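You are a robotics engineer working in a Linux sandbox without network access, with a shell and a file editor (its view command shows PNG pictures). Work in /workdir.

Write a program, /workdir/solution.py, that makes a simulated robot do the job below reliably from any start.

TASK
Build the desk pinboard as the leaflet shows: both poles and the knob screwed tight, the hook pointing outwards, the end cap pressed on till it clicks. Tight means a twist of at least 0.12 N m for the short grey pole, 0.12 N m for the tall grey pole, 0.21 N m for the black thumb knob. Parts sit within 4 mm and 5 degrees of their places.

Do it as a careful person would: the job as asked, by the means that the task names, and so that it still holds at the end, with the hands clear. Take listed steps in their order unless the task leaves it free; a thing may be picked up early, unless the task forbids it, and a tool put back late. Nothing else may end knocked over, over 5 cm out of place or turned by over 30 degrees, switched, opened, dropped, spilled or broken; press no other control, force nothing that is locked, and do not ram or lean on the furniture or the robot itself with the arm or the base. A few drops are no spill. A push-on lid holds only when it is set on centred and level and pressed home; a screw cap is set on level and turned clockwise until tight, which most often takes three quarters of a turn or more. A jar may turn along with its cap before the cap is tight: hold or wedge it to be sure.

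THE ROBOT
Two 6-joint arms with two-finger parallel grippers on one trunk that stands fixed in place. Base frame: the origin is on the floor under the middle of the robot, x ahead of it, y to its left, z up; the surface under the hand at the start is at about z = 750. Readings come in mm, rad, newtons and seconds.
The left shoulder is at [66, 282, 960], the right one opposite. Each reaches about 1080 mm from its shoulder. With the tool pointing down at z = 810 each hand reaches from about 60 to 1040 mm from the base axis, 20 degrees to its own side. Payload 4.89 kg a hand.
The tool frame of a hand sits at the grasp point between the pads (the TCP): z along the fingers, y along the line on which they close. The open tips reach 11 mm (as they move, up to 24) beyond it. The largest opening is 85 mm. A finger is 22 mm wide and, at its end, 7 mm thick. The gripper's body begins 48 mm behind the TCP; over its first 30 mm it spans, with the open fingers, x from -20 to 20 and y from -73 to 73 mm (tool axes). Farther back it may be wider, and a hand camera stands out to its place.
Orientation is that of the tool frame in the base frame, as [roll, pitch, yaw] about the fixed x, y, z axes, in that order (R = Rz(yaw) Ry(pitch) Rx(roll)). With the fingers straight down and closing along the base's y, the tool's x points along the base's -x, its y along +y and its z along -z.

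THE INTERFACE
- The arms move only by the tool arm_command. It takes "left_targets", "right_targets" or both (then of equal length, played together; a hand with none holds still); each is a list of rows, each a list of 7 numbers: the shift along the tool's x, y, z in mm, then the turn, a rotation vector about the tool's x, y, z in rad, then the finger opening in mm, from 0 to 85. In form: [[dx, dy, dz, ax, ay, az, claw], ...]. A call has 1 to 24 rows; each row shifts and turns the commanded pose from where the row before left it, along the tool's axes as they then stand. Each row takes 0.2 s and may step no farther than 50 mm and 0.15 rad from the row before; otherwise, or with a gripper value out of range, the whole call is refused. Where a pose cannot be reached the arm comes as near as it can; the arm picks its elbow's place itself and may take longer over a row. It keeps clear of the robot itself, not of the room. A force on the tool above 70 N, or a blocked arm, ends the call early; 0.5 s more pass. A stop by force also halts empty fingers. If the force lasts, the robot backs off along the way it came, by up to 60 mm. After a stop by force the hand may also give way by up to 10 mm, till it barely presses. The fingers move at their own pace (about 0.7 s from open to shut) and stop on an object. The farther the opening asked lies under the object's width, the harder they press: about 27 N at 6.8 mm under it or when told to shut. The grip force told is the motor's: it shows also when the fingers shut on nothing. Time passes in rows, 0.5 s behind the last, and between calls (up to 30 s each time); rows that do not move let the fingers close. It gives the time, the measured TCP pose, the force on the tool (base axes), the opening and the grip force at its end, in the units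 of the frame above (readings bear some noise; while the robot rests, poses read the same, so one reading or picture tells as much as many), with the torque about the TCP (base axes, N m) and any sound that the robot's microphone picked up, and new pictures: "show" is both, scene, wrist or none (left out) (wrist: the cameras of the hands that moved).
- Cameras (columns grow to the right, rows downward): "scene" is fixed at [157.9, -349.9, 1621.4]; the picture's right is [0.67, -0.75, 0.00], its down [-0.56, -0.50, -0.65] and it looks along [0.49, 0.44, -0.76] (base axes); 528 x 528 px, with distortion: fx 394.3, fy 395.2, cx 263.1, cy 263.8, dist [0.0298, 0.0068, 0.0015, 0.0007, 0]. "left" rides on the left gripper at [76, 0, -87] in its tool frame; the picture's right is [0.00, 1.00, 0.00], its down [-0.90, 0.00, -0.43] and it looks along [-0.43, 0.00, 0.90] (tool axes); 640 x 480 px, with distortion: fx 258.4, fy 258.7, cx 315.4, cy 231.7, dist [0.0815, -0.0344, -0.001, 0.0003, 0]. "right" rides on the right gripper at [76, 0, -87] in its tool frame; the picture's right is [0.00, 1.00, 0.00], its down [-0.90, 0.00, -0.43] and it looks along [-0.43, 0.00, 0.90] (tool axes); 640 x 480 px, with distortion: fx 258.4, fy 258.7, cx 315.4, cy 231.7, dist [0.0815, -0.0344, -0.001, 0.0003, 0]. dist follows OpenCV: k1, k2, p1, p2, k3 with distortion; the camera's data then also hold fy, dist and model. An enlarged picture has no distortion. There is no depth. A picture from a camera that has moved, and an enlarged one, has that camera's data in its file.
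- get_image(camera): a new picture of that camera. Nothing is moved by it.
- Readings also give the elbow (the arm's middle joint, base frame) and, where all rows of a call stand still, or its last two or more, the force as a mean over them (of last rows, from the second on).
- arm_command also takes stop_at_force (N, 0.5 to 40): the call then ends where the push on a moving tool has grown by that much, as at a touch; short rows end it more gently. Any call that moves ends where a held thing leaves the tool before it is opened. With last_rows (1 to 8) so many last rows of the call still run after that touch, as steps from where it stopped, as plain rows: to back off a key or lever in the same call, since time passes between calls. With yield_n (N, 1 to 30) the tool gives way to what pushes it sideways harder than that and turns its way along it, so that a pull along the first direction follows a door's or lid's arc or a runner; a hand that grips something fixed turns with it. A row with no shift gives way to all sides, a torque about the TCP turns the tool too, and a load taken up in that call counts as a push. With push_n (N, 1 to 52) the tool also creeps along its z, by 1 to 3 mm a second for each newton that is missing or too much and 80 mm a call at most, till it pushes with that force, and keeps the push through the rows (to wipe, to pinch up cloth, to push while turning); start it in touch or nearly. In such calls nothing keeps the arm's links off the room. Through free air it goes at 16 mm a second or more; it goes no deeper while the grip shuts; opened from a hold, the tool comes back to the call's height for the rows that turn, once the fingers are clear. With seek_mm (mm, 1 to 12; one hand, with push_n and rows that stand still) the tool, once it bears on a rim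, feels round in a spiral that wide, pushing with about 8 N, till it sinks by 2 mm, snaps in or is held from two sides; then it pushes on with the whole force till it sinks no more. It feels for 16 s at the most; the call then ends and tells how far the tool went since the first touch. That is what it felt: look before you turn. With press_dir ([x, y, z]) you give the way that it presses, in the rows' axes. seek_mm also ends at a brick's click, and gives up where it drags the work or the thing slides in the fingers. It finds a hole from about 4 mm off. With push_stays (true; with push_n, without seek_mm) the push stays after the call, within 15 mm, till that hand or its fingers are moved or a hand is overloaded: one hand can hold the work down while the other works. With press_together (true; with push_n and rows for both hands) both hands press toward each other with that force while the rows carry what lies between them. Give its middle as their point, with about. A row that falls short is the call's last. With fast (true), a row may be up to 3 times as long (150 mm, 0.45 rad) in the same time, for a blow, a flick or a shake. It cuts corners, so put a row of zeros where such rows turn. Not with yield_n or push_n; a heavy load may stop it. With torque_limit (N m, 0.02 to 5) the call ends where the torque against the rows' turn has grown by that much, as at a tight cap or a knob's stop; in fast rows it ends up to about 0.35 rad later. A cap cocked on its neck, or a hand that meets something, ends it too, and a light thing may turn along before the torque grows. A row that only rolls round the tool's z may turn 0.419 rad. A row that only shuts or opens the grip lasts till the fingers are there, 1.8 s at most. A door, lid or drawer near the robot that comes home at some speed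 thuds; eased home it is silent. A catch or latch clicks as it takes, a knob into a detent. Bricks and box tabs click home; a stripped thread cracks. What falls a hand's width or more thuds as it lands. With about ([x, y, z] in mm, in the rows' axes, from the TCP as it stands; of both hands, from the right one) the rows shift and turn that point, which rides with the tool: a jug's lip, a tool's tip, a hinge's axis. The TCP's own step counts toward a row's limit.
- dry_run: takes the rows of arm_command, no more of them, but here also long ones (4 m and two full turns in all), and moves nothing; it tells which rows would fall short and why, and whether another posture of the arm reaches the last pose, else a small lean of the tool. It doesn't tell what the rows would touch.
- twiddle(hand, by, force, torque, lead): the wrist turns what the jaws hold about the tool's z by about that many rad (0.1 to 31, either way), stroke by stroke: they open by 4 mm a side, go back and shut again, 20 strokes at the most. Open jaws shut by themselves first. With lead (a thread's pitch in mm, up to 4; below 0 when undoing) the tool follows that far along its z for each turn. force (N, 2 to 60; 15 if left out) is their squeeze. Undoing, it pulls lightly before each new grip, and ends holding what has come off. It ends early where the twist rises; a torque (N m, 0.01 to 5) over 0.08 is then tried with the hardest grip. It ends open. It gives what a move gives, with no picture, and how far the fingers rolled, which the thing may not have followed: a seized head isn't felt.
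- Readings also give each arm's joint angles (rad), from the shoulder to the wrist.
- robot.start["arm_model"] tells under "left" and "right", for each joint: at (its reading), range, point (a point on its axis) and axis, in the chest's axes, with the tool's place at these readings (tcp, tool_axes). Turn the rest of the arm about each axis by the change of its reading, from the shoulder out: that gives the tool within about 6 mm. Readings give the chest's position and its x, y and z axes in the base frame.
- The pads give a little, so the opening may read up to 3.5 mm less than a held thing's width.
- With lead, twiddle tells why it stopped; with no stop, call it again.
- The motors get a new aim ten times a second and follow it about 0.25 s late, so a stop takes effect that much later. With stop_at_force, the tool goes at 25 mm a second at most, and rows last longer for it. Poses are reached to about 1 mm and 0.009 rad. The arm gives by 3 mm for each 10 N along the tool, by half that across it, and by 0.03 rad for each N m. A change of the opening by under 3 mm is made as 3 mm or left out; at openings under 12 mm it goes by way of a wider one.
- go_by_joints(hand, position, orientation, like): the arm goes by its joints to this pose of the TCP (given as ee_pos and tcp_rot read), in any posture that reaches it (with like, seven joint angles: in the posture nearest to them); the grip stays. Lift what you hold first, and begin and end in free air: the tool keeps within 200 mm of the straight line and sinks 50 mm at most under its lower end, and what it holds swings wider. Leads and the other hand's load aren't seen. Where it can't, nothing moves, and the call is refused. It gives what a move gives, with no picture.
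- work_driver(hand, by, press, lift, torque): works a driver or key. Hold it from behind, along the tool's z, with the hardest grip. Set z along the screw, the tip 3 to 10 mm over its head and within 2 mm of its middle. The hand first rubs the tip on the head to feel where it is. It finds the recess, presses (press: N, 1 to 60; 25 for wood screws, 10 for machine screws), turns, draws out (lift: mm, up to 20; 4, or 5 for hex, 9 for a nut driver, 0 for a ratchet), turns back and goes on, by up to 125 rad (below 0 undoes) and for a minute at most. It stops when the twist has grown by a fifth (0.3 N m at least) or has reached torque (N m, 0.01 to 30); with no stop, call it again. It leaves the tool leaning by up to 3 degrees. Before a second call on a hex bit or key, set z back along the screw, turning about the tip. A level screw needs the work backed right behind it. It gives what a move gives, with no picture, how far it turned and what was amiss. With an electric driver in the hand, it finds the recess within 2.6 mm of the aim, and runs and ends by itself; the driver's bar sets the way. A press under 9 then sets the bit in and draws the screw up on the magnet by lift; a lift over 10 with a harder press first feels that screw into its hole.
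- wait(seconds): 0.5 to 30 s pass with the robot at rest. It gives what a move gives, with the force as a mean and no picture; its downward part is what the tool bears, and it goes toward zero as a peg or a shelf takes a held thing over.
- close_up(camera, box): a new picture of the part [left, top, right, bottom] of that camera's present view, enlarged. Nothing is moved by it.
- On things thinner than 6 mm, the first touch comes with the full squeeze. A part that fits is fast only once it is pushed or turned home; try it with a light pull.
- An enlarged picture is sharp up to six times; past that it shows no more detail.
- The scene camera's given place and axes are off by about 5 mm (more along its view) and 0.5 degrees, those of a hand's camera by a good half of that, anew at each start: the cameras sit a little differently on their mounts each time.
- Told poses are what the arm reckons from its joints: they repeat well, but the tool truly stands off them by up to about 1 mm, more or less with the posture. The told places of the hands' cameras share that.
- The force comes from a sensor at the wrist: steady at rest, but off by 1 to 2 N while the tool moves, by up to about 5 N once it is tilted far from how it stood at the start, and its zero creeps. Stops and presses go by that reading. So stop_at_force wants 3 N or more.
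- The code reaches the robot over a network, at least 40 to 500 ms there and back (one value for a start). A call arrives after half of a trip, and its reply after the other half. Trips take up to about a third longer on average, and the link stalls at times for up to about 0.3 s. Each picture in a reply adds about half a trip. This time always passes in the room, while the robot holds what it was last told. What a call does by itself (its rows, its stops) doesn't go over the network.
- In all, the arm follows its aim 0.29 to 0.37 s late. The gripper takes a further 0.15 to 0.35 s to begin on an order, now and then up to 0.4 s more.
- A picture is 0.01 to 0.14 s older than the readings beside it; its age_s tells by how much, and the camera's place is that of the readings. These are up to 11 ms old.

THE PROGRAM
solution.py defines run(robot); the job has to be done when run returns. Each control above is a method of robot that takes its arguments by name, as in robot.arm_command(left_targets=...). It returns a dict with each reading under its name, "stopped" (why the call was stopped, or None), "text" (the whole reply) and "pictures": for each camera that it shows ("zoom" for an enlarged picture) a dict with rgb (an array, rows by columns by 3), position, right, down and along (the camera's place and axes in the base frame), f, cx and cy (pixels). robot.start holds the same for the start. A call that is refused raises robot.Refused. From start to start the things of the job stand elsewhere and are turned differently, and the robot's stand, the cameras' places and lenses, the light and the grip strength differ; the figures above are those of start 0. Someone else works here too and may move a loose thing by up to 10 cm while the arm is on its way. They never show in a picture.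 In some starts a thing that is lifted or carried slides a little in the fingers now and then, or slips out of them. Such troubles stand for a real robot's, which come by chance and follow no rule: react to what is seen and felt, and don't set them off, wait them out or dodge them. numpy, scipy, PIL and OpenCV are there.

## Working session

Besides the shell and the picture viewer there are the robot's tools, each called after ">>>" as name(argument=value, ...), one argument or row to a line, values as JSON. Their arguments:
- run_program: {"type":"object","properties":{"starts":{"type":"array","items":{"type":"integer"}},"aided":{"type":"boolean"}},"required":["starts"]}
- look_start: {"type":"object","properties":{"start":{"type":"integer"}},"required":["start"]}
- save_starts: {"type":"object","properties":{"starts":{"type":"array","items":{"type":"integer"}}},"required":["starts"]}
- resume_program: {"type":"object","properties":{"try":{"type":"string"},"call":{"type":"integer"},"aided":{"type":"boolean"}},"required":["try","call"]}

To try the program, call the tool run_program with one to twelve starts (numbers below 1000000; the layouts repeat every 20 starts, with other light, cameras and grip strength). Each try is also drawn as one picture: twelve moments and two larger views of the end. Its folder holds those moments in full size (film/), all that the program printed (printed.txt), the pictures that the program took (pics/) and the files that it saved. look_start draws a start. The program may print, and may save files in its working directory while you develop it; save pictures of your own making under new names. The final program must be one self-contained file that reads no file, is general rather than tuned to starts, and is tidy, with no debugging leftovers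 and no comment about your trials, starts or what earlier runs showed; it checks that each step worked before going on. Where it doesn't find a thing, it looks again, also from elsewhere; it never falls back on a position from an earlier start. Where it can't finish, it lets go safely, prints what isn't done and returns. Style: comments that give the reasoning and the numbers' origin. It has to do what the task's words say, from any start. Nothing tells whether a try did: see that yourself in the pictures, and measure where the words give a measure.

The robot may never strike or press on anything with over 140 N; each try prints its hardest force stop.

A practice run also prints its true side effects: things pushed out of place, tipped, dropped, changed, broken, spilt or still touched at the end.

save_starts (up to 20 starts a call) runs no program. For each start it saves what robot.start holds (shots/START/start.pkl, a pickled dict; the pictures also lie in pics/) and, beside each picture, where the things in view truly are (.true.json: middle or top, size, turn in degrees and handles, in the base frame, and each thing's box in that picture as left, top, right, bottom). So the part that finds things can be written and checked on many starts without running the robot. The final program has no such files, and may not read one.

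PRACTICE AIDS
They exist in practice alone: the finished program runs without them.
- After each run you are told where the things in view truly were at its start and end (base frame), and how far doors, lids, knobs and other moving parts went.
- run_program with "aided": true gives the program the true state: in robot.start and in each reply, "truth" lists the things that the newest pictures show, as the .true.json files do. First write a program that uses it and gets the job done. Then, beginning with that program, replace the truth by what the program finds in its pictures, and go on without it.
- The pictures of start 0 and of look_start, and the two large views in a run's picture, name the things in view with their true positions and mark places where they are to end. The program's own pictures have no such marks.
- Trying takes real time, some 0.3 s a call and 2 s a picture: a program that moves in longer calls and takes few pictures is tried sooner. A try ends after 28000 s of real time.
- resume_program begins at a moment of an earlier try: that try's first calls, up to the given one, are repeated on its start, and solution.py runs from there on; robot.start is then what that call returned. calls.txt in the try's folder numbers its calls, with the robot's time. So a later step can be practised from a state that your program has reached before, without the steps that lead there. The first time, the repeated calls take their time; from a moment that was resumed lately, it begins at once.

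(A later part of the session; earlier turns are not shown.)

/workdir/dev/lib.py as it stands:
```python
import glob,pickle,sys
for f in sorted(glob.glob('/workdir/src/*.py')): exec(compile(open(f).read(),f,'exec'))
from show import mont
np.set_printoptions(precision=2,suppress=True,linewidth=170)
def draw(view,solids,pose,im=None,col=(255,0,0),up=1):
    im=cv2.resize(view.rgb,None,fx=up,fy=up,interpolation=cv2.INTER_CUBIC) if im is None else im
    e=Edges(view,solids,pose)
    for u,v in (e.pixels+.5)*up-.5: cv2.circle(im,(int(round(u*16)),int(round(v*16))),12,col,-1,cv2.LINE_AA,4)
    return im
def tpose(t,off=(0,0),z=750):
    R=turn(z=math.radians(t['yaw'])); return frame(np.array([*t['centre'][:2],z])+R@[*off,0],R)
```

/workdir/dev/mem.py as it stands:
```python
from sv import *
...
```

```bash
cd /workdir && cat src/58_survey.py src/62_witness.py src/65_fork.py
```

```text
# ======================================================================================
# Looking over the whole desk: at the start, and whenever something is not as expected
# ======================================================================================

class Survey:
    """Finds things in a set of views, the large ones first, and updates their poses.

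    Colours propose a few places for a thing; its edges decide among them and give its pose.
    What is not found keeps its pose, since it may only be hidden.
    """

    def __init__(self, desk, views, things):
        self.desk, self.views, self.scan = desk, views, Scan(views, desk.top, desk.hues)
        self.found = []
        held = [arm.part for arm in desk.arms]
        loose = [thing for thing in things if thing not in [desk.rest, *desk.built, *held] and not thing.astray]
        for thing in sorted(loose, key=Thing.bulk, reverse=True):
            if thing is desk.base:
                self.find_board()
            elif self.find(thing, [thing]) and thing.solids is PANEL:
                desk.rest.pose = thing.pose @ inverse(IN_HOLDER)

    def find_board(self):
        desk = self.desk
        board = desk.board()
        if self.find(board, [desk.base, *desk.built]):
            desk.move_board(board.pose)

    def find(self, thing, subjects):
        found = None if thing.pose is None else self.refine(thing, thing.pose, subjects)
        pose = found.pose if found and found.support > SEEN + 0.1 else self.search(thing, subjects)
        if pose is not None:
            thing.pose = pose
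            self.scan.explain(thing)
            self.found += subjects
        return pose is not None

    def search(self, thing, subjects):
        """The best pose for a thing that is not plainly where it was; None if there is none."""
        judge, block = self.scan.desk_judge(thing), self.desk.block
        guesses = [] if thing.pose is None else [thing.pose]
        if thing.solids in POLES and block.pose is not None:
            guesses += [block.pose @ frame((x, 0, 0)) @ IN_HOLDER for x in (-32, 32)]
        proposed = [pose for rest in thing.rests for pose in self.scan.candidates(thing, judge, rest)]
        if len(thing.spins) == 1 and thing.solids is not LEAFLET:
            proposed += [thing.reversed(pose) for pose in proposed]

        def colour(pose):
            return judge(pose[None], ring_points(thing, raised(pose, -TABLE)))[0]

        best = (0, None)
        for guess in guesses + sorted(filter(lambda pose: colour(pose) > 0.08, proposed), key=colour, reverse=True):
            if colour(guess) + 1 < best[0]:
                continue
            found = self.refine(thing, guess, subjects)
            if found.support > SEEN and found.support + colour(found.pose) > best[0]:
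                best = (found.support + colour(found.pose), found.pose)
        return best[1]

    def leads(self, part):
        """Where to look closely for a part that is not plainly to be seen, the likeliest place first."""
        desk = self.desk
        on_board = part.pose is not None and desk.on_board(part)
        leads = [part.pose] * on_board + [self.search(part, [part])] + self.scan.leads(part) + [desk.goal(part)]
        for lead in filter(lambda pose: pose is not None, leads):
            # The colours don't show the gap under a part that lies on something.
            clear = (raised(lead, rise) for rise in range(0, 25, 3) if not desk.sunk(part, raised(lead, rise)))
            yield from islice(clear, 1)

    def refine(self, thing, guess, subjects):
        along = 70 if thing.solids is LEAFLET else 10   # a leaflet's colours hardly tell where it ends
        about = frame(apply(guess, thing.middle), turn(z=math.atan2(guess[1, 2], guess[0, 2])))
        return self.desk.fit(thing.solids, guess, self.views, subjects,
                             (10, along, 0, 0, 0, 0 if thing.round else 0.06), about=about)


# Ways to fly over the desk: how far short of its back edge, how far shifted to the right, how turned.
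FLIGHTS = ((290, 0, 0), (400, 110, 0.6), (220, -110, -0.6))


class Surveyor:
    """Takes the hands' cameras over the desk."""

    def __init__(self, desk):
        self.desk = desk
        self.calibrated = False
        self.scan = None   # the latest

    def find_desk(self):
        """Find the desk's top and the walls, from high up and near the robot."""
        desk, room = self.desk, Box((300, 1200), (-950, 950), (TABLE, TABLE))
        for arm in desk.arms:
            arm.lift(1220 - arm.aim[2, 3], 45)
            arm.move(frame((540, 240 * arm.side, 1220), DOWN), 45)
        views = [desk.view(arm, room.skin(300)) for arm in desk.arms]
        # The task says that the desk lies under the hands at the start.
        scan = Scan(views, room, {}, Box((600, 850), (-600, 550), (TABLE, TABLE)))
        desk.top, desk.hues = scan.desk_top(), {tints.view.hand: tints.hue for tints in scan.tints}
        desk.top.low[1] -= 100   # to the right it runs on, out of sight
        # The desk stands in a corner: walls rise about 20 mm behind its back and its left edge.
        back, left, far = *(desk.top.high[:2] + 15), 3000
        desk.walls = [(np.eye(4), [Box(*spans)]) for spans in (
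            ((0, far), (-far, far), (TABLE - 150, TABLE)),
            ((back, far), (-far, far), (0, far)), ((0, far), (left, far), (0, far)))]

    def fly_over(self, arms, flight):
        """Views from these hands, 450 mm over the desk."""
        desk, views = self.desk, []
        back, left = desk.top.high[:2]
        near, aside, yaw = flight
        for arm in desk.arms:
            desk.park(arm)
        for arm in arms:
            first, second = (230, 480) if arm.side > 0 else (730, 980)
            stations = [(near, first), (near - 200, first), (near - 200, second), (near, second)]
            stations += [(near, 1230)] * (arm.side < 0)
            for x, y in [(back - dx, left - dy - aside) for dx, dy in stations]:
                pose = pulled_in(arm, frame((x, y, 1200), turn(z=yaw) @ DOWN))
                if clearance(arm, pose, 85, desk.obstacles(arm), 25.0).min() >= 25:
                    desk.go(arm, pose)
                    strip = Box((desk.top.low[0], back), (y - 300, y + 300), (TABLE, TABLE))
                    views.append(desk.view(arm, strip.skin(300)))
            desk.park(arm)
        return views

    def survey(self, wanted):
        """Bring all poses up to date; look again from elsewhere till the wanted things are found."""
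        views = []
        for flight in FLIGHTS:
            views = views[-9:] + self.fly_over([arm for arm in self.desk.arms if not arm.part], flight)
            survey = Survey(self.desk, views, self.desk.things)
            self.scan = survey.scan
            missing = [thing for thing in wanted if thing not in survey.found]
            if self.desk.base not in missing:
                doubtful = [part for part in missing if part.astray or flight is FLIGHTS[-1]]
                traced = [part for part in doubtful if self.examine(part, survey.leads(part))]
                wanted = missing = [part for part in missing if part not in traced]
            if not missing:
                return
        raise Setback("not found: " + ", ".join(thing.name for thing in missing))

    def examine(self, part, leads):
        """Look closely at one lead after the other, till the part is made out; returns whether it is."""
        desk, best = self.desk, Fit(None, SEEN, 0)
        part.astray = True
        for part.pose in leads:
            found = self.look_closely(part)
            if found and found.support > SEEN and found.evidence > best.evidence and not desk.sunk(part, found.pose):
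                best = found
            if best.support > SEEN + 0.15:
                break
        part.pose = best.pose
        if part.pose is None:
            return False
        if part.solids in (SPACER, PANEL):
            part.pose = max([part.pose, part.upended(part.pose)], key=lambda pose: pose[2, 2])
        for rest in part.rests:
            if part.pose[2, 2] > 0.99 and abs(part.pose[2, 3] - TABLE - rest[2, 3]) < 3:
                part.pose, part.astray = frame((*part.pose[:2, 3], TABLE), turn(z=heading(part.pose))) @ rest, False
        return True

    def look_closely(self, part):
        """What a free hand's camera makes of a part at about its pose; None if neither gets there."""
        desk, middle = self.desk, apply(part.pose, part.middle)
        for arm in sorted(desk.arms, key=lambda arm: -arm.side * middle[1]):
            if not arm.part:
                with suppress(Setback):
                    desk.park(desk.other(arm))
                    return desk.make_out(part, Witness(desk, arm, part, middle[None]).portraits())
        return None

    def calibrate(self):
        """Calibrate both cameras on the ledge, which is large, bright and sharp-edged."""
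        desk, ledge = self.desk, self.desk.parts[0]
        # Till then the cameras disagree by some mm, so each looks for the ledge on its own.
        if not any(Survey(desk, self.fly_over([arm], flight), [ledge]).found
                   for flight, arm in product(FLIGHTS, desk.arms)):
            raise Setback("the ledge is not found")
        for arm in desk.arms:
            views = []
            for yaw, aside in ((0, 0), (-1.48, 0), (1.48, 0), (0, 100 * arm.side)):
                x, y, _ = apply(ledge.pose, ledge.middle)
                desk.travel(arm, frame((x, y + aside, 1060), turn(z=yaw) @ DOWN))
                views.append(arm.look(apply(ledge.pose, ledge.hull.skin(300)), 20))
            mount, pose, error = calibrate(LEDGE, ledge.pose, views, arm.mount)
            if not error < 1:
                raise Setback(f"the {arm.hand} camera's views of the ledge do not agree")
            arm.mount, ledge.pose = mount, pose
        self.calibrated = True

    def free_spots(self, part, turns):
        """For eight places: the part's poses there, of those with these turns, that leave 15 mm of
        bare desk round it. Roomy places come first, near the part and not near a wall."""
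        scan = self.scan
        places = np.c_[scan.low[:2] + VOXEL * np.indices(scan.bare.shape).reshape(2, -1).T, np.full(scan.bare.size, TABLE)]
        bare = (scan.bare > 0.5) & ~hidden(places, 1e6 * UP, self.desk.bodies(part)).reshape(scan.bare.shape)
        room = VOXEL * cv2.distanceTransform(np.uint8(bare), cv2.DIST_L2, 5)
        worth = (np.minimum(room.ravel(), 80) - 0.1 * np.linalg.norm(places - part.pose[:3, 3], axis=1)
                 + 0.2 * np.minimum(self.desk.top.high[:2] - places[:, :2], (150, 250)).sum(1))
        places, points = places[np.argsort(-worth)], skin(part.solids, 12)
        for _ in range(8):
            poses = [part.centred(places[0], axes) for axes in turns]
            yield [raised(pose, TABLE - part.lowest(pose)) for pose in poses
                   if room[scan.cells(apply(pose, points))[:2]].min() > 15]
            places = places[np.linalg.norm(places - places[0], axis=1) > 60]


# ======================================================================================
# One hand's camera watches what the other hand does
# ======================================================================================

class Witness:
    """Measures a part against the rims on the board, from two sides.

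    Part and board are seen in the same pictures, so the errors of arms and cameras cancel.
    keep_clear: bodies that the arm has to leave room for.
    """

    def __init__(self, desk, arm, part, rims, keep_clear=()):
        self.desk, self.arm, self.part, self.rims = desk, arm, part, rims
        self.lookouts = self.choose_lookouts(desk.obstacles(arm) + list(keep_clear))

    def choose_lookouts(self, bodies):
        desk, arm, other = self.desk, self.arm, self.desk.other(self.arm)
        points = (self.rims[:, None] + Box((-9, 9), (-9, 9), (2, 12)).skin(20)).reshape(-1, 3)
        middle = points.mean(0)
        screens = desk.bodies(*([] if other.part else [self.part])) + other.bodies(other.aim)
        options = []
        for bearing, dip, distance in product(np.radians(range(-135, 136, 15)), (0.5, 0.75, 1.05),
                                              (260, 340, 450, 600)):
            pose = arm.facing(middle, bearing, dip, distance)
            cost = 0.3 * strain(arm, pose) + 0.5 * dip + distance / 900
            if cost < math.inf and clearance(arm, pose, arm.opening, bodies, 40.0).min() >= 30:
                eye = (pose @ arm.camera)[:3, 3]
                cost += 4 * hidden(points, eye, screens + [(pose, gripper(arm.opening))]).mean()
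                options.append((cost, unit(middle - eye), pose))
        while len(options) > 1:
            pair = min(combinations(options, 2), key=lambda pair: (
                pair[0][0] + pair[1][0] + 2 * (pair[0][1] @ pair[1][1]) ** 2))
            poses = self.nearest_first([option[2] for option in pair])
            barred = next((end for start, end in zip([arm.aim] + poses, poses)
                           if desk.way(arm, start, end) is None), None)
            if barred is None:
                return poses
            options = [option for option in options if option[2] is not barred]
        raise Setback("there is no room to look")

    def nearest_first(self, poses):
        return sorted(poses, key=lambda pose: np.linalg.norm(pose - self.arm.aim))

    def portraits(self):
        """Views of a loose part from both lookouts; of a pole, also of each end."""
        desk, part, views = self.desk, self.part, []
        spots = [(part.middle, part.size.max() / 2 + 15)]
        spots += [(z * UP, 30) for z in (0, part.size[2]) if part.solids in POLES]
        for pose in self.lookouts:
            desk.go(self.arm, pose)
            views += [desk.view(self.arm, cube(apply(part.pose, point), reach)) for point, reach in spots]
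        return views

    def sight(self, rounds, spread, about=None):
        """The part's pose as both lookouts show it, well within the spread of one of the guesses.

        rounds: lists of guesses; a further one is tried only if none so far fits well.
        """
        desk, arm, part, views = self.desk, self.arm, self.part, []
        for pose in self.nearest_first(self.lookouts):
            desk.go(arm, pose)
            whole = desk.view(arm, apply(desk.base.pose, desk.board().hull.skin(40)))
            close = [desk.view(arm, cube(rim, 35)) for rim in self.rims]
            back = desk.base.pose @ inverse(desk.fit_board(part, [whole] + close, self.rims))
            views += [view.moved(back) for view in close + [desk.view(arm, apply(part.pose, part.hull.skin(40)))]]
        # In a grip the panel is as much thinner, rings and all, as the fingers have closed.
        holder = desk.other(arm)
        squash = np.diag([1, min(holder.width / 12, 1) if holder.part and part.solids is PANEL else 1, 1, 1])
        fits = []
        for guesses in rounds:
            fits += [desk.fit(part.solids, guess @ squash, views, [part], np.divide(spread, 3), spread, about=about)
                     for guess in guesses]
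            found = max(fits, key=lambda found: found.evidence)
            if found.support > SEEN + 0.1:
                break
        if found.support < 0.45:
            raise Setback(f"the {part.name} is not seen where it should be")
        return found.pose @ inverse(squash)


# ======================================================================================
# The panel takes both hands
# ======================================================================================

class Fork:
    """Lowers the panel on to the poles without squeezing it.

    A grip squashes the felt panel, rings and all, and then they don't go over the poles.
    So the other hand's open fingers carry it from below, like a fork, while the hand that
    brought it only keeps it upright. Its own weight takes it down, so nothing can be forced.
    """

    LOWEST = 38.0   # the fork stays over the ledge's tray

    def __init__(self, desk, guide, panel, goal):
        self.desk, self.guide, self.arm, self.panel, self.goal = desk, guide, desk.other(guide), panel, goal
        self.shift = np.zeros(3)                   # of both hands, in the pinboard's frame
        self.height = panel.gates[0].height - 1    # of the panel over its place
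        self.top = None                            # the guide's pose, if the panel were at its place

    def pose(self, height):
        """The fork under the panel at this height. It comes from the robot's side, and tips
        as it sinks, to keep its camera and wrist over the things on the desk."""
        ahead = self.goal[:3, 1] * np.sign(self.goal[0, 1])
        pitch = np.interp(height, (self.LOWEST, 186), (0.7, 0.1))
        axes = turn(z=math.atan2(ahead[1], ahead[0])) @ turn(y=pitch - math.pi / 2) @ DOWN
        # The panel's near edge lies on the fingers' sides, 15 mm from their tips.
        edge = apply(self.goal, (-6, 0, height)) - 5 * ahead
        return frame(edge - axes @ [-11, 0, tip_reach(85) - 15], axes)

    def cost(self, grip):
        """How tight the fork's way is, with the guide in this grip."""
        bodies = self.desk.bodies(self.panel) + self.desk.walls
        return max(crowding(self.arm, [self.pose(height), self.pose(height) @ frame((0, 0, -60))], 85,
                            bodies + self.guide.bodies(raised(self.goal @ grip, height), 10))
                   for height in np.linspace(self.height, self.LOWEST, 7))

    def ride(self, height, step=3.0, wiggle=0.0):
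        """Take both hands to this height. The wiggle goes to and fro, since a circling
        one would walk the panel round the first pole."""
        beats = [(1, 0), (1, 0), (-1, 0), (-1, 0), (0, 0), (0, 1), (0, 1), (0, -1), (0, -1), (0, 0)]
        heights = np.linspace(self.height, height, math.ceil(abs(height - self.height) / step) + 2)[1:]
        shifts = [self.shift + [*(wiggle * np.array(beats[k % 10])), 0] for k in range(len(heights) - 1)]
        rows = [(self.goal[:3, :3] @ shift, h) for shift, h in zip(shifts + [self.shift], heights)]
        for first in range(0, len(rows), 24):
            chunk = rows[first:first + 24]
            reply = self.desk.robot.arm_command(
                **self.guide.rows([shifted(self.top, shift + h * UP) for shift, h in chunk]),
                **self.arm.rows([shifted(self.pose(h), shift) for shift, h in chunk]), stop_at_force=15)
            for arm in (self.guide, self.arm):
                arm.read(reply)
                if reply["stopped"]:
                    arm.aim = arm.pose
            self.height = (self.guide.aim - self.top)[2, 3]
            if reply["stopped"]:
                raise Setback("a hand met something while lowering the panel")

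    def rings(self, spread):
        """Where the fork's camera sees the two lower rings, from where they should be."""
        desk, guess = self.desk, raised(self.goal, self.height)
        view = desk.view(self.arm, apply(guess, self.panel.hull.skin(40)))
        self.panel.pose = guess
        rings = np.array([(STUD, 0, 0), (-STUD, 0, 0)])
        view = view.moved(desk.base.pose @ inverse(desk.fit_board(self.panel, [view], apply(guess, rings))))
        found = desk.fit(PANEL, guess, [view], [self.panel], spread, about=guess @ frame((STUD, 0, 0)))
        return apply(inverse(guess) @ found.pose, rings) - rings, found.support

    def pass_gate(self, gate):
        """Take one of the four rings over its pole's end, and look whether the panel has followed."""
        first, second = self.panel.gates[:2]
        for wiggle in (0.5, 1.0, 1.5, 2.0, 2.5):
            self.ride(min(gate.height + 4, first.height - 1 + 5 * (wiggle > 0.5)))
            # On one pole alone the panel can swing. Shifting its middle swings the far ring twice as much.
            for _ in range(3 if gate is second else 0):
                (_, off), support = self.rings((0.6, 0.6, 2, 0.02, 0.01, 0.05))
                if support < SEEN or abs(off[1]) < 1:
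                    break
                self.shift[1] -= np.clip(0.55 * off[1], -3, 3)
                self.ride(self.height)
            self.ride(max(gate.height - 10, self.LOWEST), 0.5, wiggle)
            off, support = self.rings((1, 1, 9, 0.01, 0.05, 0.01))
            if support > SEEN and off[:, 2].max() < 3.5:
                return
        raise Setback("a ring of the panel does not go over its pole")

    def leave(self):
        self.arm.move(self.arm.aim @ frame((0, 0, -60)), 5)
        self.arm.touching = False

    def lower(self):
        guide, arm, start = self.guide, self.arm, self.height
        guide.feel_down(guide.height(self.goal) - start - 2.5)
        guide.check_hold()
        under = raised(self.pose(start), -12)
        self.desk.go(arm, under @ frame((0, 0, -45)))
        arm.touching = True
        arm.move(under, 10)
        arm.move(self.pose(start), 3)
        guide.grip(12.5)
        guide.part, self.top = None, raised(guide.aim, -start)
        try:
            for gate in self.panel.gates:
                self.pass_gate(gate)
        except Setback:   # hand the panel back to the guide, for a new start
            with suppress(Setback):
                self.ride(start + 3)
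            guide.grip(0)
            guide.part = self.panel
            self.leave()
            raise
        # For the rest of the way a touch of the pads (about 1.5 N) takes over.
        guide.grip(16)
        guide.grip(11.2)
        self.leave()
        guide.feel_down(self.height + 3)
        guide.grip(24)
        self.panel.pose = self.goal
```

```bash
cd /workdir && cat src/70_build.py
```

```text
# ======================================================================================
# The job
# ======================================================================================

# The holes have 0.6 to 1 mm of play. Where two tries at the measured place fail, the
# next ones go round it.
PECKS = [(0, 0)] * 2 + [(radius * math.cos(2.4 * k), radius * math.sin(2.4 * k))
                        for k, radius in enumerate(np.linspace(0.6, 1.6, 6))]

LEEWAY = 10.0   # when a part is put down, a leaning pad may reach the desk this much before it

Choice = namedtuple("Choice", "arm width grip pose goal")


class Job(Desk):
    def __init__(self, robot):
        super().__init__(robot)
        self.surveyor = Surveyor(self)
        self.taken_from, self.for_board = None, True   # of the part in hand

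    # ---- taking a part ----

    def best_grip(self, part, goals, bodies):
        """The arm, the grip, the part's turn and the goal that suit both ends of its way."""
        choices, starts = {}, [part.pose @ spin for spin in part.spins]

        def cost(option):
            arm, width, grip = option
            points = apply(grip, hand_balls(round(width) + 4)[0])
            if min(solid.distance(points).min() for solid in part.solids) < 0.5:
                return math.inf
            put, end = handiest(arm, goals, grip, part.over, width + 12, bodies[arm])
            if end is None:
                return math.inf
            take, pose = handiest(arm, starts, grip, HOVER, part.wide(width), bodies[arm])
            if pose is not None and part.solids is PANEL:
                put += min(Fork(self, arm, part, end).cost(grip), 5)
            choices[id(option)] = Choice(arm, width, grip, pose, end)
            return take + put

        options = [(price, (arm, width, grip)) for price, width, grip in part.grips() for arm in self.arms]
        return choices.get(id(cheapest(options, cost)[1]))

    def choose(self, part, goals=None):
        """The best grip for which the ways to the part and on to one of the goals (its place on
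        the board, if left out) are clear; None if none is."""
        goals = part.fitting(self.goal(part)) if goals is None else goals
        bodies = {arm: self.obstacles(arm, part) for arm in self.arms}
        for _ in range(6):
            choice = self.best_grip(part, goals, bodies)
            if choice is None:
                return None
            arm, width, grip, pose, end = choice
            first, last = raised(pose @ grip, HOVER), raised(end @ grip, part.over)
            load = apply(inverse(grip), skin(part.solids, 12))
            if not clear_way(arm, arm.home, first, part.wide(width), bodies[arm]):
                arm.refused.append(first)
            elif not clear_way(arm, first, last, width, bodies[arm], load):
                arm.refused += [first, last]
            else:
                return choice
        return None

    def take(self, part, goals=None):
        """Grip a part so that it can be brought to one of the goals, and lift it."""
        for _ in range(4):
            choice = self.choose(part, goals)
            if choice is None:
                raise Setback(f"no grip on the {part.name} is in reach and clear of the room")
            arm, width, grip, part.pose, _ = choice
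            self.travel(arm, raised(part.pose @ grip, HOVER), part.wide(width))
            self.measure_loose(arm, part)
            if np.linalg.norm((part.pose - choice.pose)[:3] * [30, 30, 30, 1]) < 7:
                break
        else:
            raise Setback(f"the {part.name} does not stay where it was seen")
        self.close_round(arm, part.pose @ grip, width, part)
        # Closing has drawn the part to the middle between the pads.
        arm.part, arm.in_hand, arm.held = part, inverse(arm.pose) @ part.pose, arm.width
        arm.in_hand[1, 3] = inverse(grip)[1, 3]
        self.taken_from, self.for_board = part.pose, goals is None
        if self.on_board(part):
            self.withdraw(arm)
        else:
            arm.lift(HOVER, 12)
        arm.check_hold()
        return arm

    def close_round(self, arm, pose, width, part):
        """Feel the way down to this pose and shut the fingers, which have to stop at this width."""
        arm.move(raised(pose, HOVER - 10))
        if arm.feel_down(HOVER - 10, 5):
            if (arm.aim - pose)[2, 3] > 3:
                raise Setback(f"the fingers met something on their way to the {part.name}")
            arm.lift(1)
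        arm.grip(0)
        if abs(arm.width - width) > 4:
            arm.grip(part.wide(width))
            raise Setback(f"the fingers did not close on the {part.name}")

    def bring(self, arm, goals, height):
        """Carry the held part over the goal that suits the arm best, and return that goal."""
        part, grip = arm.part, inverse(arm.in_hand)
        _, goal = handiest(arm, goals, grip, height, arm.width + 12, self.obstacles(arm))
        if goal is None:
            raise Setback(f"the {part.name} cannot be brought there as it is held")
        self.travel(arm, raised(goal @ grip, height))
        return goal

    def let_go(self, arm):
        arm.check_hold()
        arm.part.pose, arm.part = arm.pose @ arm.in_hand, None
        arm.grip(arm.width + 12)

    def put_down(self, arm, spots):
        self.bring(arm, spots, HOVER)
        arm.feel_down(HOVER + LEEWAY + 3)
        self.let_go(arm)
        self.withdraw(arm)
        self.park(arm)

    def put_back(self):
        for arm in self.arms:
            if arm.part:
                self.put_down(arm, [raised(self.taken_from, LEEWAY)])

    # ---- getting parts to where they can be gripped well ----

    def relocate(self, part, turns, helps):
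        """Move a part to open ground, turned in one of these ways, if helps() would hold then;
        and look how it has come to rest. Returns whether it was moved."""
        here = part.pose
        for spots in self.surveyor.free_spots(part, turns):
            choice = self.choose(part, [raised(spot, LEEWAY) for spot in spots]) if spots else None
            if choice is None:
                continue
            part.pose = raised(choice.goal, -LEEWAY)
            helpful, part.pose = helps(), here
            if helpful:
                goals = part.fitting(choice.goal)
                self.put_down(self.take(part, goals), goals)
                if not self.surveyor.examine(part, [raised(part.pose, TABLE - part.lowest(part.pose))]):
                    raise Setback(f"the {part.name} is not where it was put down")
                return True
        return False

    def stand_up(self, part):
        """Set a fallen part upright on open ground. A pole would not stand safely, so it goes
        to the board as it lies. Where the hand cannot lean far enough for that, the part is
        first laid with its top toward the robot."""
        is_pole, upright = part.solids in POLES, [turn(z=yaw) for yaw in ALL_ROUND[::2]]
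        spins = ALL_ROUND[::2] if part.round else (-math.pi / 2, math.pi / 2)
        lying = [turn(z=yaw) @ turn(y=-math.pi / 2) @ turn(z=spin) for yaw in (0, -0.7, 0.7) for spin in spins]

        def can_go_on():
            here = [frame((*part.pose[:2, 3], TABLE + LEEWAY), axes) for axes in upright]
            return self.choose(part, None if is_pole or not part.fallen() else here)

        for _ in range(4):
            if not part.fallen() or is_pole and can_go_on():
                return
            if not any(self.relocate(part, turns, can_go_on) for turns in [upright, lying][is_pole:]):
                break
        raise Setback(f"the {part.name} cannot be stood up")

    def hemmed_in(self):
        """The parts that could not be fitted when their turn comes, with the earlier ones in the way."""
        poses, result = [part.pose for part in self.parts], []
        for part in self.to_do():
            if self.choose(part) is None:
                result.append(part)
            part.pose = self.goal(part)
        for part, pose in zip(self.parts, poses):
            part.pose = pose
        return result

    def make_room(self):
        """Move such parts to open ground while that can still be done."""
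        for part in self.to_do():
            self.stand_up(part)
        hemmed_in = self.hemmed_in()
        for part in hemmed_in:
            self.relocate(part, [pose[:3, :3] for pose in part.fitting(part.pose)],
                          lambda: set(self.hemmed_in()) <= set(hemmed_in) - {part})

    # ---- putting a part on ----

    def put_on(self, arm):
        """Bring the held part down on its place as far as it goes by itself, and let go."""
        part = arm.part
        goal = self.bring(arm, part.fitting(self.goal(part)), part.over)
        witness = Witness(self, self.other(arm), part, part.rims(goal), arm.bodies(goal @ inverse(arm.in_hand), 10))
        for peck in PECKS:
            self.line_up(arm, shifted(goal, (*peck, 0)), witness)
            arm.touching = True
            if part.solids is PANEL:
                return Fork(self, arm, part, goal).lower()
            free = arm.weigh()
            if self.pass_rim(arm, goal, free):
                return self.lower(arm, goal, free)
            arm.touching = False
            arm.lift(part.over - arm.height(goal), 5)
            arm.check_hold()
        raise Setback(f"the {part.name} does not find its way over the rim")

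    def line_up(self, arm, goal, witness):
        """Bring the held part's hole over its rim, and the part square to its place.

        The arm rounds its turns to 0.009 rad, which is 1.7 mm at the tall pole's foot. So
        the last correction is a mere shift, taken from pictures made after the last turn.
        """
        part = arm.part
        askew = np.clip(1.5 / part.size.max(), 0.007, 0.02)
        for last in (False, False, False, True):
            # A part that slides does so down the pads, or turns between them.
            rounds = [[raised(arm.pose @ frame(axes=turn(y=swing)) @ arm.in_hand, -drop) for drop in (0, 14, 28)]
                      for swing in (0, -0.22, 0.22)]
            seen = witness.sight(rounds, (10, 4, 12, 0.02, 0.12, 0 if part.round else 0.03), arm.pose)
            arm.in_hand = inverse(arm.pose) @ seen
            square = np.linalg.norm(rotvec(seen[:3, :3].T @ goal[:3, :3])[:3 - part.round]) < askew
            if last or square and arm.height(goal) > part.over - 5:
                break
            arm.move(raised(goal, part.over) @ inverse(arm.in_hand), 5)
            arm.check_hold()
        miss = apply(goal, part.gates[0].point) - apply(seen, part.gates[0].point)
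        arm.move(frame(arm.pose[:3, 3] + miss * [1, 1, 0], arm.aim[:3, :3]), 5)
        arm.check_hold()

    def pass_rim(self, arm, goal, free):
        """Feel the way past the rim in small steps; False if the part lands on it."""
        height = arm.part.gates[0].height
        if arm.feel_down(arm.height(goal) - height):
            return False
        while arm.height(goal) > height - 4:
            arm.follow([raised(arm.aim, -1.5)])
            force, torque = arm.weigh() - free
            if force[2] > 3 or np.linalg.norm(torque[:2]) > 0.25:
                return False
        return True

    def lower(self, arm, goal, free):
        """Go on down to the seat. Where the part rubs, give way: 0.15 mm to the newton."""
        while arm.feel_down(arm.height(goal) + 2) and arm.height(goal) > arm.part.proud + 1.5:
            arm.check_hold()
            before = arm.height(goal)
            arm.lift(2)
            arm.move(shifted(arm.aim, 0.15 * (arm.weigh() - free)[0] * [1, 1, 0]))
            if arm.feel_down(4, 2) and arm.height(goal) > before - 0.7:
                break
        self.let_go(arm)

    # ---- making it fast ----

    def clear_hands(self):
        for arm in self.arms:
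            self.withdraw(arm)
        for arm in self.arms:
            self.park(arm)

    def come_over(self, part, grips, opening):
        """Bring the hand that gets there best over a part on the board; returns it and its pose on the part."""
        self.clear_hands()
        at, options = raised(self.goal(part), part.proud / 2), []
        for arm, (price, grip) in product(self.arms, grips):
            cost, pose = handiest(arm, [at @ spin for spin in part.spins], grip, HOVER, opening,
                                  self.obstacles(arm, part))
            if pose is not None:
                options.append((price + cost, arm, pose, grip))
        if not options:
            raise Setback(f"no hand gets down on the {part.name}")
        _, arm, pose, grip = min(options, key=lambda option: option[0])
        self.travel(arm, raised(pose @ grip, HOVER), opening)
        return arm, pose, grip

    def regrip(self, part):
        """Grip a pole or the knob on its stud, along the stud's axis."""
        hold = part.holds[0]
        arm, pose, grip = self.come_over(part, [(0, grip_pose(hold, 0))], part.wide(hold.width))
        found = self.measure(arm, part, pose, (3, 3, 3, 0.05, 0.05, 0))
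        if found.support < 0.45:
            raise Setback(f"the {part.name} is not on its stud")
        self.close_round(arm, shifted(pose, (found.pose - pose)[:3, 3]) @ grip, hold.width, part)
        return arm

    def screw(self, arm, part):
        """Turn the part till it takes half as much again as the task asks for, twice in a row."""
        tight = 0
        for _ in range(8):
            reply = self.robot.twiddle(hand=arm.hand, by=31, force=15, torque=1.5 * part.twist, lead=1)
            arm.read(reply)
            arm.aim, arm.opening = arm.pose, arm.width
            stopped = reply["stopped"] or ""
            tight = tight + 1 if "rose to the torque" in stopped or "turns too hard" in stopped else 0
            if tight == 2 or stopped and not tight:
                break
        arm.grip(part.holds[0].width + 14)
        if tight < 2:
            raise Setback(f"the {part.name} does not come tight")

    def fingertips_on(self, part):
        """Touch the middle of a part's top with shut fingers."""
        hold = Hold(0, 0, part.hull.high[2], 0, 0)
        grips = [(2 * abs(lean), grip_pose(hold._replace(heading=side), lean))
                 for lean in LEANS[:7] for side in ((0,) if part.round else (math.pi / 2, 0))]
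        arm, _, _ = self.come_over(part, grips, 0)
        arm.touching = True
        arm.lift(20 - HOVER)
        if not arm.feel_down(26 + part.proud, 2):
            raise Setback(f"the {part.name} is not felt at its place")
        return arm

    def click(self, part):
        """Press the cap harder and harder till it is heard to snap home."""
        arm = self.fingertips_on(part)
        for push in (20, 35, 50):
            arm.follow([arm.aim] * 10, push_n=push, press_dir=[*map(float, -arm.aim[2, :3])])
            if self.snapped():
                break
        arm.lift(10, 5)
        if not self.snapped():
            raise Setback("the end cap does not click")

    def snapped(self):
        return any(arm.snapped for arm in self.arms)

    def inspect(self, part):
        """Measure the part on the board. The task allows 4 mm and 5 degrees; what is screwed or
        pressed home has to be down to within 2.5 mm. A doubt is checked by the other camera."""
        goal = self.goal(part)
        for arm in sorted(self.arms, key=lambda arm: -arm.side * goal[1, 3]):
            self.clear_hands()
            part.pose = goal
            with suppress(Setback):
                witness = Witness(self, arm, part, part.rims(raised(goal, 5 - part.gates[0].height)))
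                part.pose = witness.sight([[goal]], (4, 4, 15, 0.06, 0.06, 0 if part.round else 0.15))
                off = inverse(goal) @ part.pose
                # The hook droops by up to 7 degrees in its play, till the cap holds it down.
                turns = np.degrees(rotvec(off[:3, :3])) * [1, 0.5 if part.solids is HOOK else 1, 1]
                if (np.linalg.norm(off[:3, 3]) < 3.5 and off[2, 3] < (2.5 if part.proud else 3.5)
                        and np.linalg.norm(turns) < 4.5):
                    return arm
        raise Setback(f"the {part.name} does not sit at its place")

    def fit_on(self, part):
        """Do what is left to do for this part."""
        arm = next((arm for arm in self.arms if arm.part), None)
        if arm is None and self.loose(part):
            for arm in self.arms:
                arm.snapped = False
            self.stand_up(part)
            arm = self.take(part)
        coaxial = False
        if arm:
            self.put_on(arm)
            off = arm.in_hand @ grip_pose(part.holds[0], 0)
            coaxial = off[2, 2] > 0.9997 and np.linalg.norm(arm.in_hand[:2, 3]) < 2 and abs(off[2, 3]) < 8
        if part.twist:
            self.screw(arm if coaxial else self.regrip(part), part)
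        elif part.solids is CAP:
            self.click(part)
        elif part.solids is PANEL:   # friction may have kept it from sinking all the way
            self.fingertips_on(part)
        witness = self.inspect(part)
        self.built.append(part)
        if part.twist:   # screwing may turn the whole board a little
            board = self.board()
            view = self.view(witness, apply(board.pose, board.hull.skin(40)))
            found = self.fit(board.solids, board.pose, [view], [self.base] + self.built, (3, 3, 0, 0, 0, 0.01))
            if found.support > SEEN:
                self.move_board(found.pose)
        self.park(witness)

    def loose(self, part):
        """Whether the part has to be taken: it is not on the board, or hangs too high to be made fast."""
        if not self.on_board(part):
            return True
        height = (part.pose - self.goal(part))[2, 3]
        return height > part.proud + 3 and part.solids is not PANEL or not part.round and abs(
            math.sin(heading(part.pose) - heading(self.base.pose))) > 0.07

    # ---- when a step fails ----

    def recover(self):
        """Bring both hands out and home, and find out how things stand now."""
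        for arm in self.arms:
            arm.weigh()
            arm.aim = arm.pose
            if arm.part and abs(arm.width - arm.held) > 2:
                self.find_in_hand(arm)
            elif not arm.part and arm.width > arm.opening + 1:
                arm.grip(arm.width + 12)
            self.withdraw(arm)
        if not self.surveyor.calibrated:
            return
        if not self.for_board:
            self.put_back()
        at_rest = [part for part in self.to_do() if part not in [arm.part for arm in self.arms]]
        for part in at_rest:   # one that was let go on the board may hang anyhow, or have dropped off
            part.astray |= part.pose is not None and self.on_board(part)
        self.surveyor.survey([self.base] + [part for part in at_rest if part.astray or part is self.to_do()[0]])

    def find_in_hand(self, arm):
        """The fingers have closed further: the part is gone, or they have caught it higher up."""
        part = arm.part
        part.astray = True
        if arm.width > 3:
            pose = arm.pose @ arm.in_hand
            view = self.view(arm, apply(raised(pose, -20), part.hull.skin(40)))
            found = max((self.fit(part.solids, raised(pose, -drop), [view], [part], (6, 3, 6, 0.05, 0.15, 0),
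                                  about=arm.pose) for drop in range(0, 51, 10)), key=lambda found: found.support)
            if found.support > 0.45:
                arm.in_hand, arm.held = inverse(arm.pose) @ found.pose, arm.width
                return
            arm.feel_down(arm.aim[2, 3] - TABLE - 30)
            arm.grip(arm.width + 12)
        arm.part = part.pose = None

    def persist(self, step, *arguments):
        """Try a step till it works, with a look at how things stand after each setback."""
        for attempt in range(6):
            try:
                if attempt:
                    self.recover()
                return step(*arguments)
            except (Setback, self.robot.Refused) as trouble:
                print(f"Setback: {trouble}")
        raise Setback("it failed six times")

    def prepare(self):
        if self.top is None:
            self.surveyor.find_desk()
        if not self.surveyor.calibrated:
            self.surveyor.calibrate()
        self.surveyor.survey([self.base] + self.parts)

    def build(self):
        self.persist(self.prepare)
        for part in self.parts:
            if part.solids in (LEDGE, PANEL):
                self.persist(self.make_room)
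            self.persist(self.fit_on, part)

    def finish(self):
        """Put back what a hand still holds, and take both hands clear."""
        for arm in self.arms:
            with suppress(Setback, self.robot.Refused):
                self.withdraw(arm)
                self.put_back()
            with suppress(Setback, self.robot.Refused):
                if arm.part:
                    arm.feel_down(arm.aim[2, 3] - TABLE)
                    self.let_go(arm)
                    self.withdraw(arm)
                self.park(arm)


def run(robot):
    job = Job(robot)
    try:
        job.build()
        print("The pinboard is built.")
    except Setback as trouble:
        print(f"Giving up, as {trouble}. Not done: " + ", ".join(part.name for part in job.to_do()))
    finally:
        job.finish()
```

```bash
cd /workdir && cat dev/trace.py dev/drop.py dev/mem.py dev/sv.py dev/lg.sh
```

```text
# ---- dev tracing
import pickle,time,traceback,sys
LOG=open('log.txt','w')
np.set_printoptions(precision=2,suppress=True,linewidth=200)
def log(*a): print(*a,file=LOG,flush=True)
_print=print
def print(*a,**k):
    _print(*a,**k)
    if 'file' not in k: log('PRINT',*a)
def ps(P): return 'None' if P is None else f"{P[:3,3].round(1)} r{np.degrees(rotvec(P[:3,:3]/np.linalg.norm(P[:3,:3],axis=0))).round(1)}"
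N=[0]; JOB=[]; TAG=['start']; QUIET=[0]
def snap(tag,view,*bodies):
    im=view.rgb.copy()
    for pose,solids in bodies:
        for u,v in Edges(view,solids,pose,8).pixels: cv2.circle(im,(int(round(u*16)),int(round(v*16))),14,(255,0,0),-1,cv2.LINE_AA,4)
    N[0]+=1; cv2.imwrite(f'v{N[0]:03d}_{tag}.jpg',im[::-1,::-1,::-1],[1,80])
def st(a,tag):
    r=a.reply; extra=[l[:110] for l in r['text'].split('\n') if not l.startswith(('left_','right_','chest','t:','left j','right j','stopped'))]
    rel='rel '+ps(inverse(JOB[0].goal(a.part))@a.pose@a.in_hand) if a.part else ''
    log(f"    [{tag}] t{r['t']:.0f} p{a.pose[:3,3]} F{a.force} T{np.array(r[a.hand+'_ft_torque'])} w{a.width} {rel} {'STOP '+r['stopped'][:130] if r['stopped'] else ''} {extra or ''}")
def ser(solids): return [(type(s).__name__,s.__dict__) for s in solids]
def serv(v): return dict(png=cv2.imencode('.png',v.rgb)[1],hand=v.hand,f=v.f,centre=v.centre,told=v.told,pose=v.pose,screens=[(p,ser(s)) for p,s in v.screens])
def hook(cls,name,after=None,before=None):
    f=getattr(cls,name)
    def g(self,*a,**k):
        if before: before(self,*a,**k)
        t=time.process_time(); r=f(self,*a,**k)
        if after: after(self,r,time.process_time()-t,*a,**k)
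        return r
    setattr(cls,name,g)
def a_follow(s,r,dt,poses,**o):
    miss=np.linalg.norm((s.pose-poses[-1])[:3,3])
    if r or 'push_n' in o or miss>3.5 or 'heard' in s.reply['text']: st(s,f'{s.hand} n{len(poses)} {o} miss{miss:.1f}')
hook(Arm,'follow',a_follow)
hook(Arm,'grip',lambda s,r,dt,w:w==0 and st(s,'shut'))
hook(Arm,'weigh',lambda s,r,dt:s.part and log(f"    w {(inverse(JOB[0].goal(s.part))@s.pose@s.in_hand)[:3,3]} F{r[0]} T{r[1]}"))
hook(Arm,'read',lambda s,r,dt,reply:'fingers rolled' in reply['text'] and st(s,'twiddle'))
FITS=[]
def a_fit(s,f,dt,solids,guess,views,subjects,*spreads,about=None):
    fr=sys._getframe(2)
    while fr.f_code.co_name.startswith('<') or fr.f_code.co_name in('fitted','measure'): fr=fr.f_back
    who=fr.f_code.co_name
    if who=='refine': return
    if who=='fit_board': who='rough' if spreads[0][0]>2 else 'exact'
    rec=(s,f,who,solids,guess,[v.behind(s.bodies(*subjects)) for v in views],subjects,spreads,about)
    if who in('sight','make_out'): FITS.append(rec)
    else: show_fit(*rec)
def show_fit(s,f,who,solids,guess,V,subjects,spreads,about):
    what='board' if subjects[0] is s.base or who=='exact' or len(solids)!=len(subjects[0].solids) or solids[0] is not subjects[0].solids[0] else 'part'
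    tag=f"{TAG[0].replace(' ','')}_{who.replace('measure_','')}_{what}"
    d=inverse(about if about is not None else frame(guess[:3,3]))
    log(f'  fit v{N[0]+1} {tag} sup {f.support:.2f} n{f.count} shift',ps(d@f.pose@inverse(guess)@inverse(d)))
    if f.support<.55 or who=='make_out': pickle.dump(dict(solids=ser(solids),guess=guess,views=[serv(v) for v in V],spread=spreads[-1],about=about,fit=tuple(f),part=subjects[0].name,lead=subjects[0].pose,state=state(s)),open(f'f{N[0]+1:03d}_{tag}.pkl','wb'))
    for v in V[:0 if who=='rough' and f.support>.55 else None]: snap(tag,v,(f.pose,solids))
_sight=Witness.sight
def sight(s,*a):
    FITS.clear()
    try: return _sight(s,*a)
    finally:
        if len(FITS)>1: log('    guesses',*[f'{r[1].support:.2f}/{r[1].evidence:.0f}/z{(r[1].pose-FITS[0][4])[2,3]:.0f}' for r in FITS])
        if FITS: show_fit(*max(FITS,key=lambda r:r[1].evidence))
Witness.sight=sight
def tilt(P): return math.degrees(math.acos(np.clip(P[2,2],-1,1)))
def a_make(s,f,dt,part,views):
    show_fit(*next(r for r in FITS if r[1] is f))
    rival=max([r[1].evidence for r in FITS if r[1].pose[:3,2]@f.pose[:3,2]<.8]+[-99])
    mouth=[round(float(mouth_seen(part,r[1].pose,r[5])),2) for r in FITS if r[1] is f or r is FITS[-1]] if part.mouth else ''
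    log(f'  MADE {part.name} lead {apply(part.pose,part.middle).round()} t{tilt(part.pose):.0f} -> {apply(f.pose,part.middle).round()} t{tilt(f.pose):.0f} sup {f.support:.2f} ev {f.evidence:.0f} rival {rival:.0f} mouth {mouth} sunk {s.sunk(part,f.pose)} ({dt:.0f}s)')
hook(Desk,'make_out',a_make,lambda *a:FITS.clear())
hook(Surveyor,'examine',lambda s,r,dt,part,leads:log('EXAMINED',part.name,r,ps(part.pose),'astray',part.astray))
DUMP=('knob','end cap')
hook(Desk,'fit',a_fit)
def state(job):
    return dict(things=[(t.pose,t.astray) for t in job.things],built=[p.name for p in job.built],top=ser([job.top]),hues=job.hues,walls=[(p,ser(s)) for p,s in job.walls],
        arms=[dict(aim=a.aim,opening=a.opening,mount=a.mount,camera=a.camera,touching=a.touching,in_hand=a.in_hand,part=a.part and a.part.name,held=a.held) for a in job.arms])
def b_survey(s,desk,views,things):
    QUIET[0]=1; pickle.dump(dict(state(desk),views=[serv(v) for v in views]),open(f'survey{N[0]+1:03d}.pkl','wb')); s.old={t:t.pose for t in desk.things}
def a_survey(s,r,dt,desk,views,things):
    QUIET[0]=0
    log(f'SURVEY v{N[0]+1} {dt:.0f}s missing:',[t.name for t in things if t not in s.found+[desk.rest]],'; '.join(f'{t.name} {ps(t.pose)}' for t in s.found if t.astray or s.old[t] is not None and np.linalg.norm((t.pose-s.old[t])[:3,3])>8))
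    for v in views: snap('survey',v,*[t.body for t in s.found])
hook(Survey,'__init__',a_survey,b_survey)
hook(Job,'__init__',lambda s,r,dt,robot:JOB.append(s))
hook(Surveyor,'find_desk',lambda s,r,dt:log('desk',s.desk.top.low,s.desk.top.high))
hook(Surveyor,'calibrate',lambda s,r,dt:log('cal',*[ps(a.mount) for a in s.desk.arms]))
def a_choose(s,r,dt,part,goals=None):
    if sys._getframe(2).f_code.co_name=='take':
        log(f'  choose {part.name}:',r and f'{r.arm.hand} w{r.width} grip {r.grip[:3,3].round()} lean {math.degrees(math.acos(min(1,-r.grip[2,2]))):.0f} roll {r.arm.roll(r.pose@r.grip):.2f} at {r.pose[:3,3].round()}',f'({dt:.1f}s)')
hook(Job,'choose',a_choose)
hook(Job,'hemmed_in',lambda s,r,dt:log('hemmed',[p.name for p in r],f'{dt:.0f}s'))
hook(Job,'put_down',lambda s,r,dt,arm,spots:log('put down',ps(spots[0])))
hook(Witness,'choose_lookouts',lambda s,r,dt,b:log(f'  lookouts {s.arm.hand}',*[((P@s.arm.camera)[:3,3]-s.rims.mean(0)).round() for P in r],f'({dt:.1f}s)'))
hook(Witness,'sight',lambda s,r,dt,*a:log('  SIGHT' if s.desk.other(s.arm).part else '  INSPECT',s.part.name,ps(inverse(s.desk.goal(s.part))@r)))
hook(Fork,'rings',lambda s,r,dt,sp:log(f'  RINGS h{s.height:.0f} shift{s.shift[:2]}',r[0][0],r[0][1],f'{r[1]:.2f} w{s.guide.width}'))
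def b_fit_on(s,part):
    TAG[0]=part.name; t=s.robot.wait(seconds=0.5)['t']; log('=====',part.name,f't{t:.0f}')
    f=f'state_{part.name.replace(" ","")}.pkl'
    if not __import__('os').path.exists(f): pickle.dump(dict(state(s),t=t),open(f,'wb'))
hook(Job,'fit_on',None,b_fit_on)
def b_stand(s,part):
    if part.fallen(): pickle.dump(state(s),open(f'stand{N[0]:03d}.pkl','wb')); log('STAND UP',part.name,f'stand{N[0]:03d}')
hook(Job,'stand_up',None,b_stand)
hook(Job,'relocate',lambda s,r,dt,part,turns,helps:log('relocate',part.name,len(turns),r,f'{dt:.0f}s'))
hook(Job,'regrip',None,lambda s,p:log('  REGRIP'))
def a_build(s,r,dt):
    for p in s.parts[5:6]: s.built.remove(p); s.inspect(p); s.built.append(p)
hook(Job,'build',a_build)
hook(Job,'finish',None,lambda s:log('FINISH',f"t{s.arms[0].reply['t']:.0f} cpu{time.process_time():.0f}"))


# ---- dev: let go of parts on purpose, to practise the recovery
DROP=set(); SLIDE=set(); RNG=[]; ROWS=(3,24); NDROP=3
def plan_drops(s,r,dt,robot):
    RNG.append(np.random.default_rng(int(np.asarray(robot.start['pictures']['left']['rgb'],np.int64).sum())))
    names=list(RNG[0].permutation(['short pole','tall pole','spacer','hook','end cap','knob','cup','shelf']))
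    DROP.update(names[:NDROP]); SLIDE.update([n for n in names[NDROP:] if n in('short pole','tall pole','spacer','cup')][:1]); log('PLAN drop',DROP,'slide',SLIDE)
hook(Job,'__init__',plan_drops)
def a_take(s,arm,dt,part,goals=None):
    if part.name in SLIDE and goals is None:
        SLIDE.clear(); z=RNG[0].uniform(12,22); log(f'  FAKE SLIDE {z:.0f}'); arm.in_hand=inverse(arm.pose)@raised(arm.pose@arm.in_hand,z)
hook(Job,'take',a_take)
_rows=Arm.rows
def rows(self,poses):
    cmd=_rows(self,poses)
    if self.part and self.part.name in DROP and getattr(self,'count',None) is None:
        DROP.discard(self.part.name); self.count=int(RNG[0].integers(*ROWS)); log(f'  DROP {self.part.name} at row {self.count}')
    if not self.part: self.count=None
    for row in cmd[self.hand+'_targets']:
        if getattr(self,'count',None) is None: break
        self.count-=1
        if self.count<=0: row[6]=min(self.held+5,85.)
        if self.count==0: log('  DROPPED at',self.aim[:3,3].round())
    return cmd
Arm.rows=rows
_follow=Arm.follow
def follow(self,poses,**o):
    if getattr(self,'count',None) is None and not (self.part and self.part.name in DROP): return _follow(self,poses,**o)
    for k in range(0,len(poses),8):
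        r=_follow(self,poses[k:k+8],**o)
        if self.count is not None and self.count<=0:
            self.count=None; self.robot.wait(seconds=1); _follow(self,[self.aim]*3); return 'the held thing left the tool'
        if r: return r
Arm.follow=follow
from sv import *
import resource
rss('start'); job,V=world('034_start65','survey123.pkl'); rss('load')
S=Survey(job,V,job.things); rss('survey')
p=job.parts[0]; print([apply(L,p.middle).round() for L in S.leads(p)]); rss('leads')
job,V=world('034_start65','survey005.pkl'); S2=Survey(job,V,job.things); rss('survey 2')
# sv.py RUN IDX [names]  : replay a dumped survey, verbose for the named things
from ld import *
from sd import FR
import time,re
def unview(v):
    o=object.__new__(View); o.rgb=cv2.imdecode(v['png'],-1); o.hand=v.get('hand') or ('left' if v['told'][1,3]>0 else 'right'); o.f=v['f']; o.centre=v['centre']; o.told=v['told']; o.pose=v['pose']; o.screens=[(p,unser(s)) for p,s in v['screens']]; o._slopes={}; return o
def world(run,f):
    S=pickle.load(open(f'/workdir/runs/{run}/{f}','rb')); job=Job(FR(int(run.split('start')[1].split('_')[0])))
    P={p.name:p for p in job.parts}
    for t,(pose,astray) in zip(job.things,S['things']): t.pose,t.astray=pose,astray
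    job.built=[P[n] for n in S['built']]; job.top=unser(S['top'])[0]; job.hues=S.get('hues',{}); job.walls=[(p,unser(s)) for p,s in S['walls']]
    for a,d in zip(job.arms,S['arms']): a.__dict__.update(d); a.part=P.get(d['part']); a.pose=a.aim; a.width=a.held if a.part else a.opening
    return job,[unview(v) for v in S.get('views',[])]
if __name__=='__main__':
    job,V=world(sys.argv[1],f'survey{int(sys.argv[2]):03d}.pkl'); WANT=sys.argv[3].split(',') if len(sys.argv)>3 else []
    _r=Survey.refine; last={}
    def refine(s,t,g,u):
        f=_r(s,t,g,u)
        if t.name in WANT:
            judge=s.scan.judge(t); col=lambda P:judge(P[None],ring_points(t,raised(P,-750)))[0]
            print('  ',t.name,g[:3,3].round(),round(math.degrees(heading(g))),f'col {col(g):.2f} -> ',ps(f.pose),f'{f.support:.2f} n{f.count} col {col(f.pose):.2f}'); last.setdefault(t,(f.pose,t.solids))
        return f
    Survey.refine=refine
    t0=time.time(); S=Survey(job,V,job.things); print('missing',[t.name for t in job.things if t not in S.found],f'{time.time()-t0:.0f}s')
    ims=[]
    for v in V:
        im=v.rgb.copy()
        for P,So in [t.body for t in S.found]: im=draw(v,So,P,im,(0,255,0))
        for t,(P,So) in last.items(): im=draw(v,So,P,im)
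        ims.append(im)
    mont(ims,3,sc=.75)
#!/bin/sh
# lg.sh run [from-pattern [to-pattern]]
sed -n "/${2:-.}/,/${3:-NEVER}/p" /workdir/runs/$1/log.txt | sed -e 's/  */ /g; s/\[ /[/g; s/ \]/]/g; s/STOP stopped in row \([0-9]*\).*force on the tool changed.*/STOP\1/; s/{.stop_at_force.: /{/' | cut -c1-${W:-230}
```

```bash
cd /workdir && ls runs | tail -14; cat runs/034_start65/printed.txt | tail -20 | cut -c1-300; tail -3 runs/034_start65/calls.txt; cat dev/ed.py; cat dev/sd.py; free -m
```

```text
033_start46
033_start49
033_start53
033_start55
033_start56
033_start57
033_start58
033_start59
034_start60
034_start61
034_start62
034_start63
034_start64
034_start65
Setback: the ledge has slipped out of its grip
200 552.5 s arm_command
201 552.8 s close_up
202 556.2 s arm_command
def sub(p,*pairs):
    p='/workdir/'+p; s=open(p).read()
    for a,b in zip(pairs[::2],pairs[1::2]):
        assert s.count(a)==1,(p,a,s.count(a)); s=s.replace(a,b)
    open(p,'w').write(s)
from lib import *
CAM=frame((76,0,-87),np.array([[0,1,0],[-.902,0,-.431],[-.431,0,.902]]).T)
class FR:
    def __init__(s,n): s.start=pickle.load(open(f'/workdir/shots/{n%20}/start.pkl','rb'))
def mk(rgb,f,centre,told,mount,screens):
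    o=object.__new__(View); o.rgb=rgb; o.f=f; o.centre=centre; o.told=told; o.pose=told@mount; o.screens=screens; o._slopes={}; return o
def data(s,cal=True):
    if s>=20:
        D=pickle.load(open(f'/workdir/runs/027_start{s}/data.pkl','rb')); A={h:Arm(FR(s),h) for h in('left','right')}
        f=lambda d:mk(cv2.imdecode(d['png'],-1),d['f'],d['centre'],d['told'],D['cal'][d['hand']] if cal else np.eye(4),[(d['tool'],gripper(85))]+A['left' if d['hand']=='right' else 'right'].bodies(d['other']))
        return [f(d) for d in D['first']],[f(d) for d in D['stations']],D['truth']
    D=pickle.load(open(f'/workdir/runs/005_start{s}/data.pkl','rb')); T=D['truth']; M={h:np.eye(4) for h in('left','right')}
    if cal:
        for h in M: M[h],Q,e=calibrate(LEDGE,tpose(T['pen ledge'],(0,26)),[View(z,np.eye(4)) for z,_ in D['cal'][h]],np.eye(4))
    vs=[View(z,M[h]) for h,z in D['survey']]
    for v in vs: v.screens=[(v.told@inverse(CAM),gripper(85))]
    return None,vs,T
ALL=list(range(10))+list(range(30,39))
               total        used        free      shared  buff/cache   available
Mem:            3984         357        3531          13         333        3627
Swap:              0           0           0
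```

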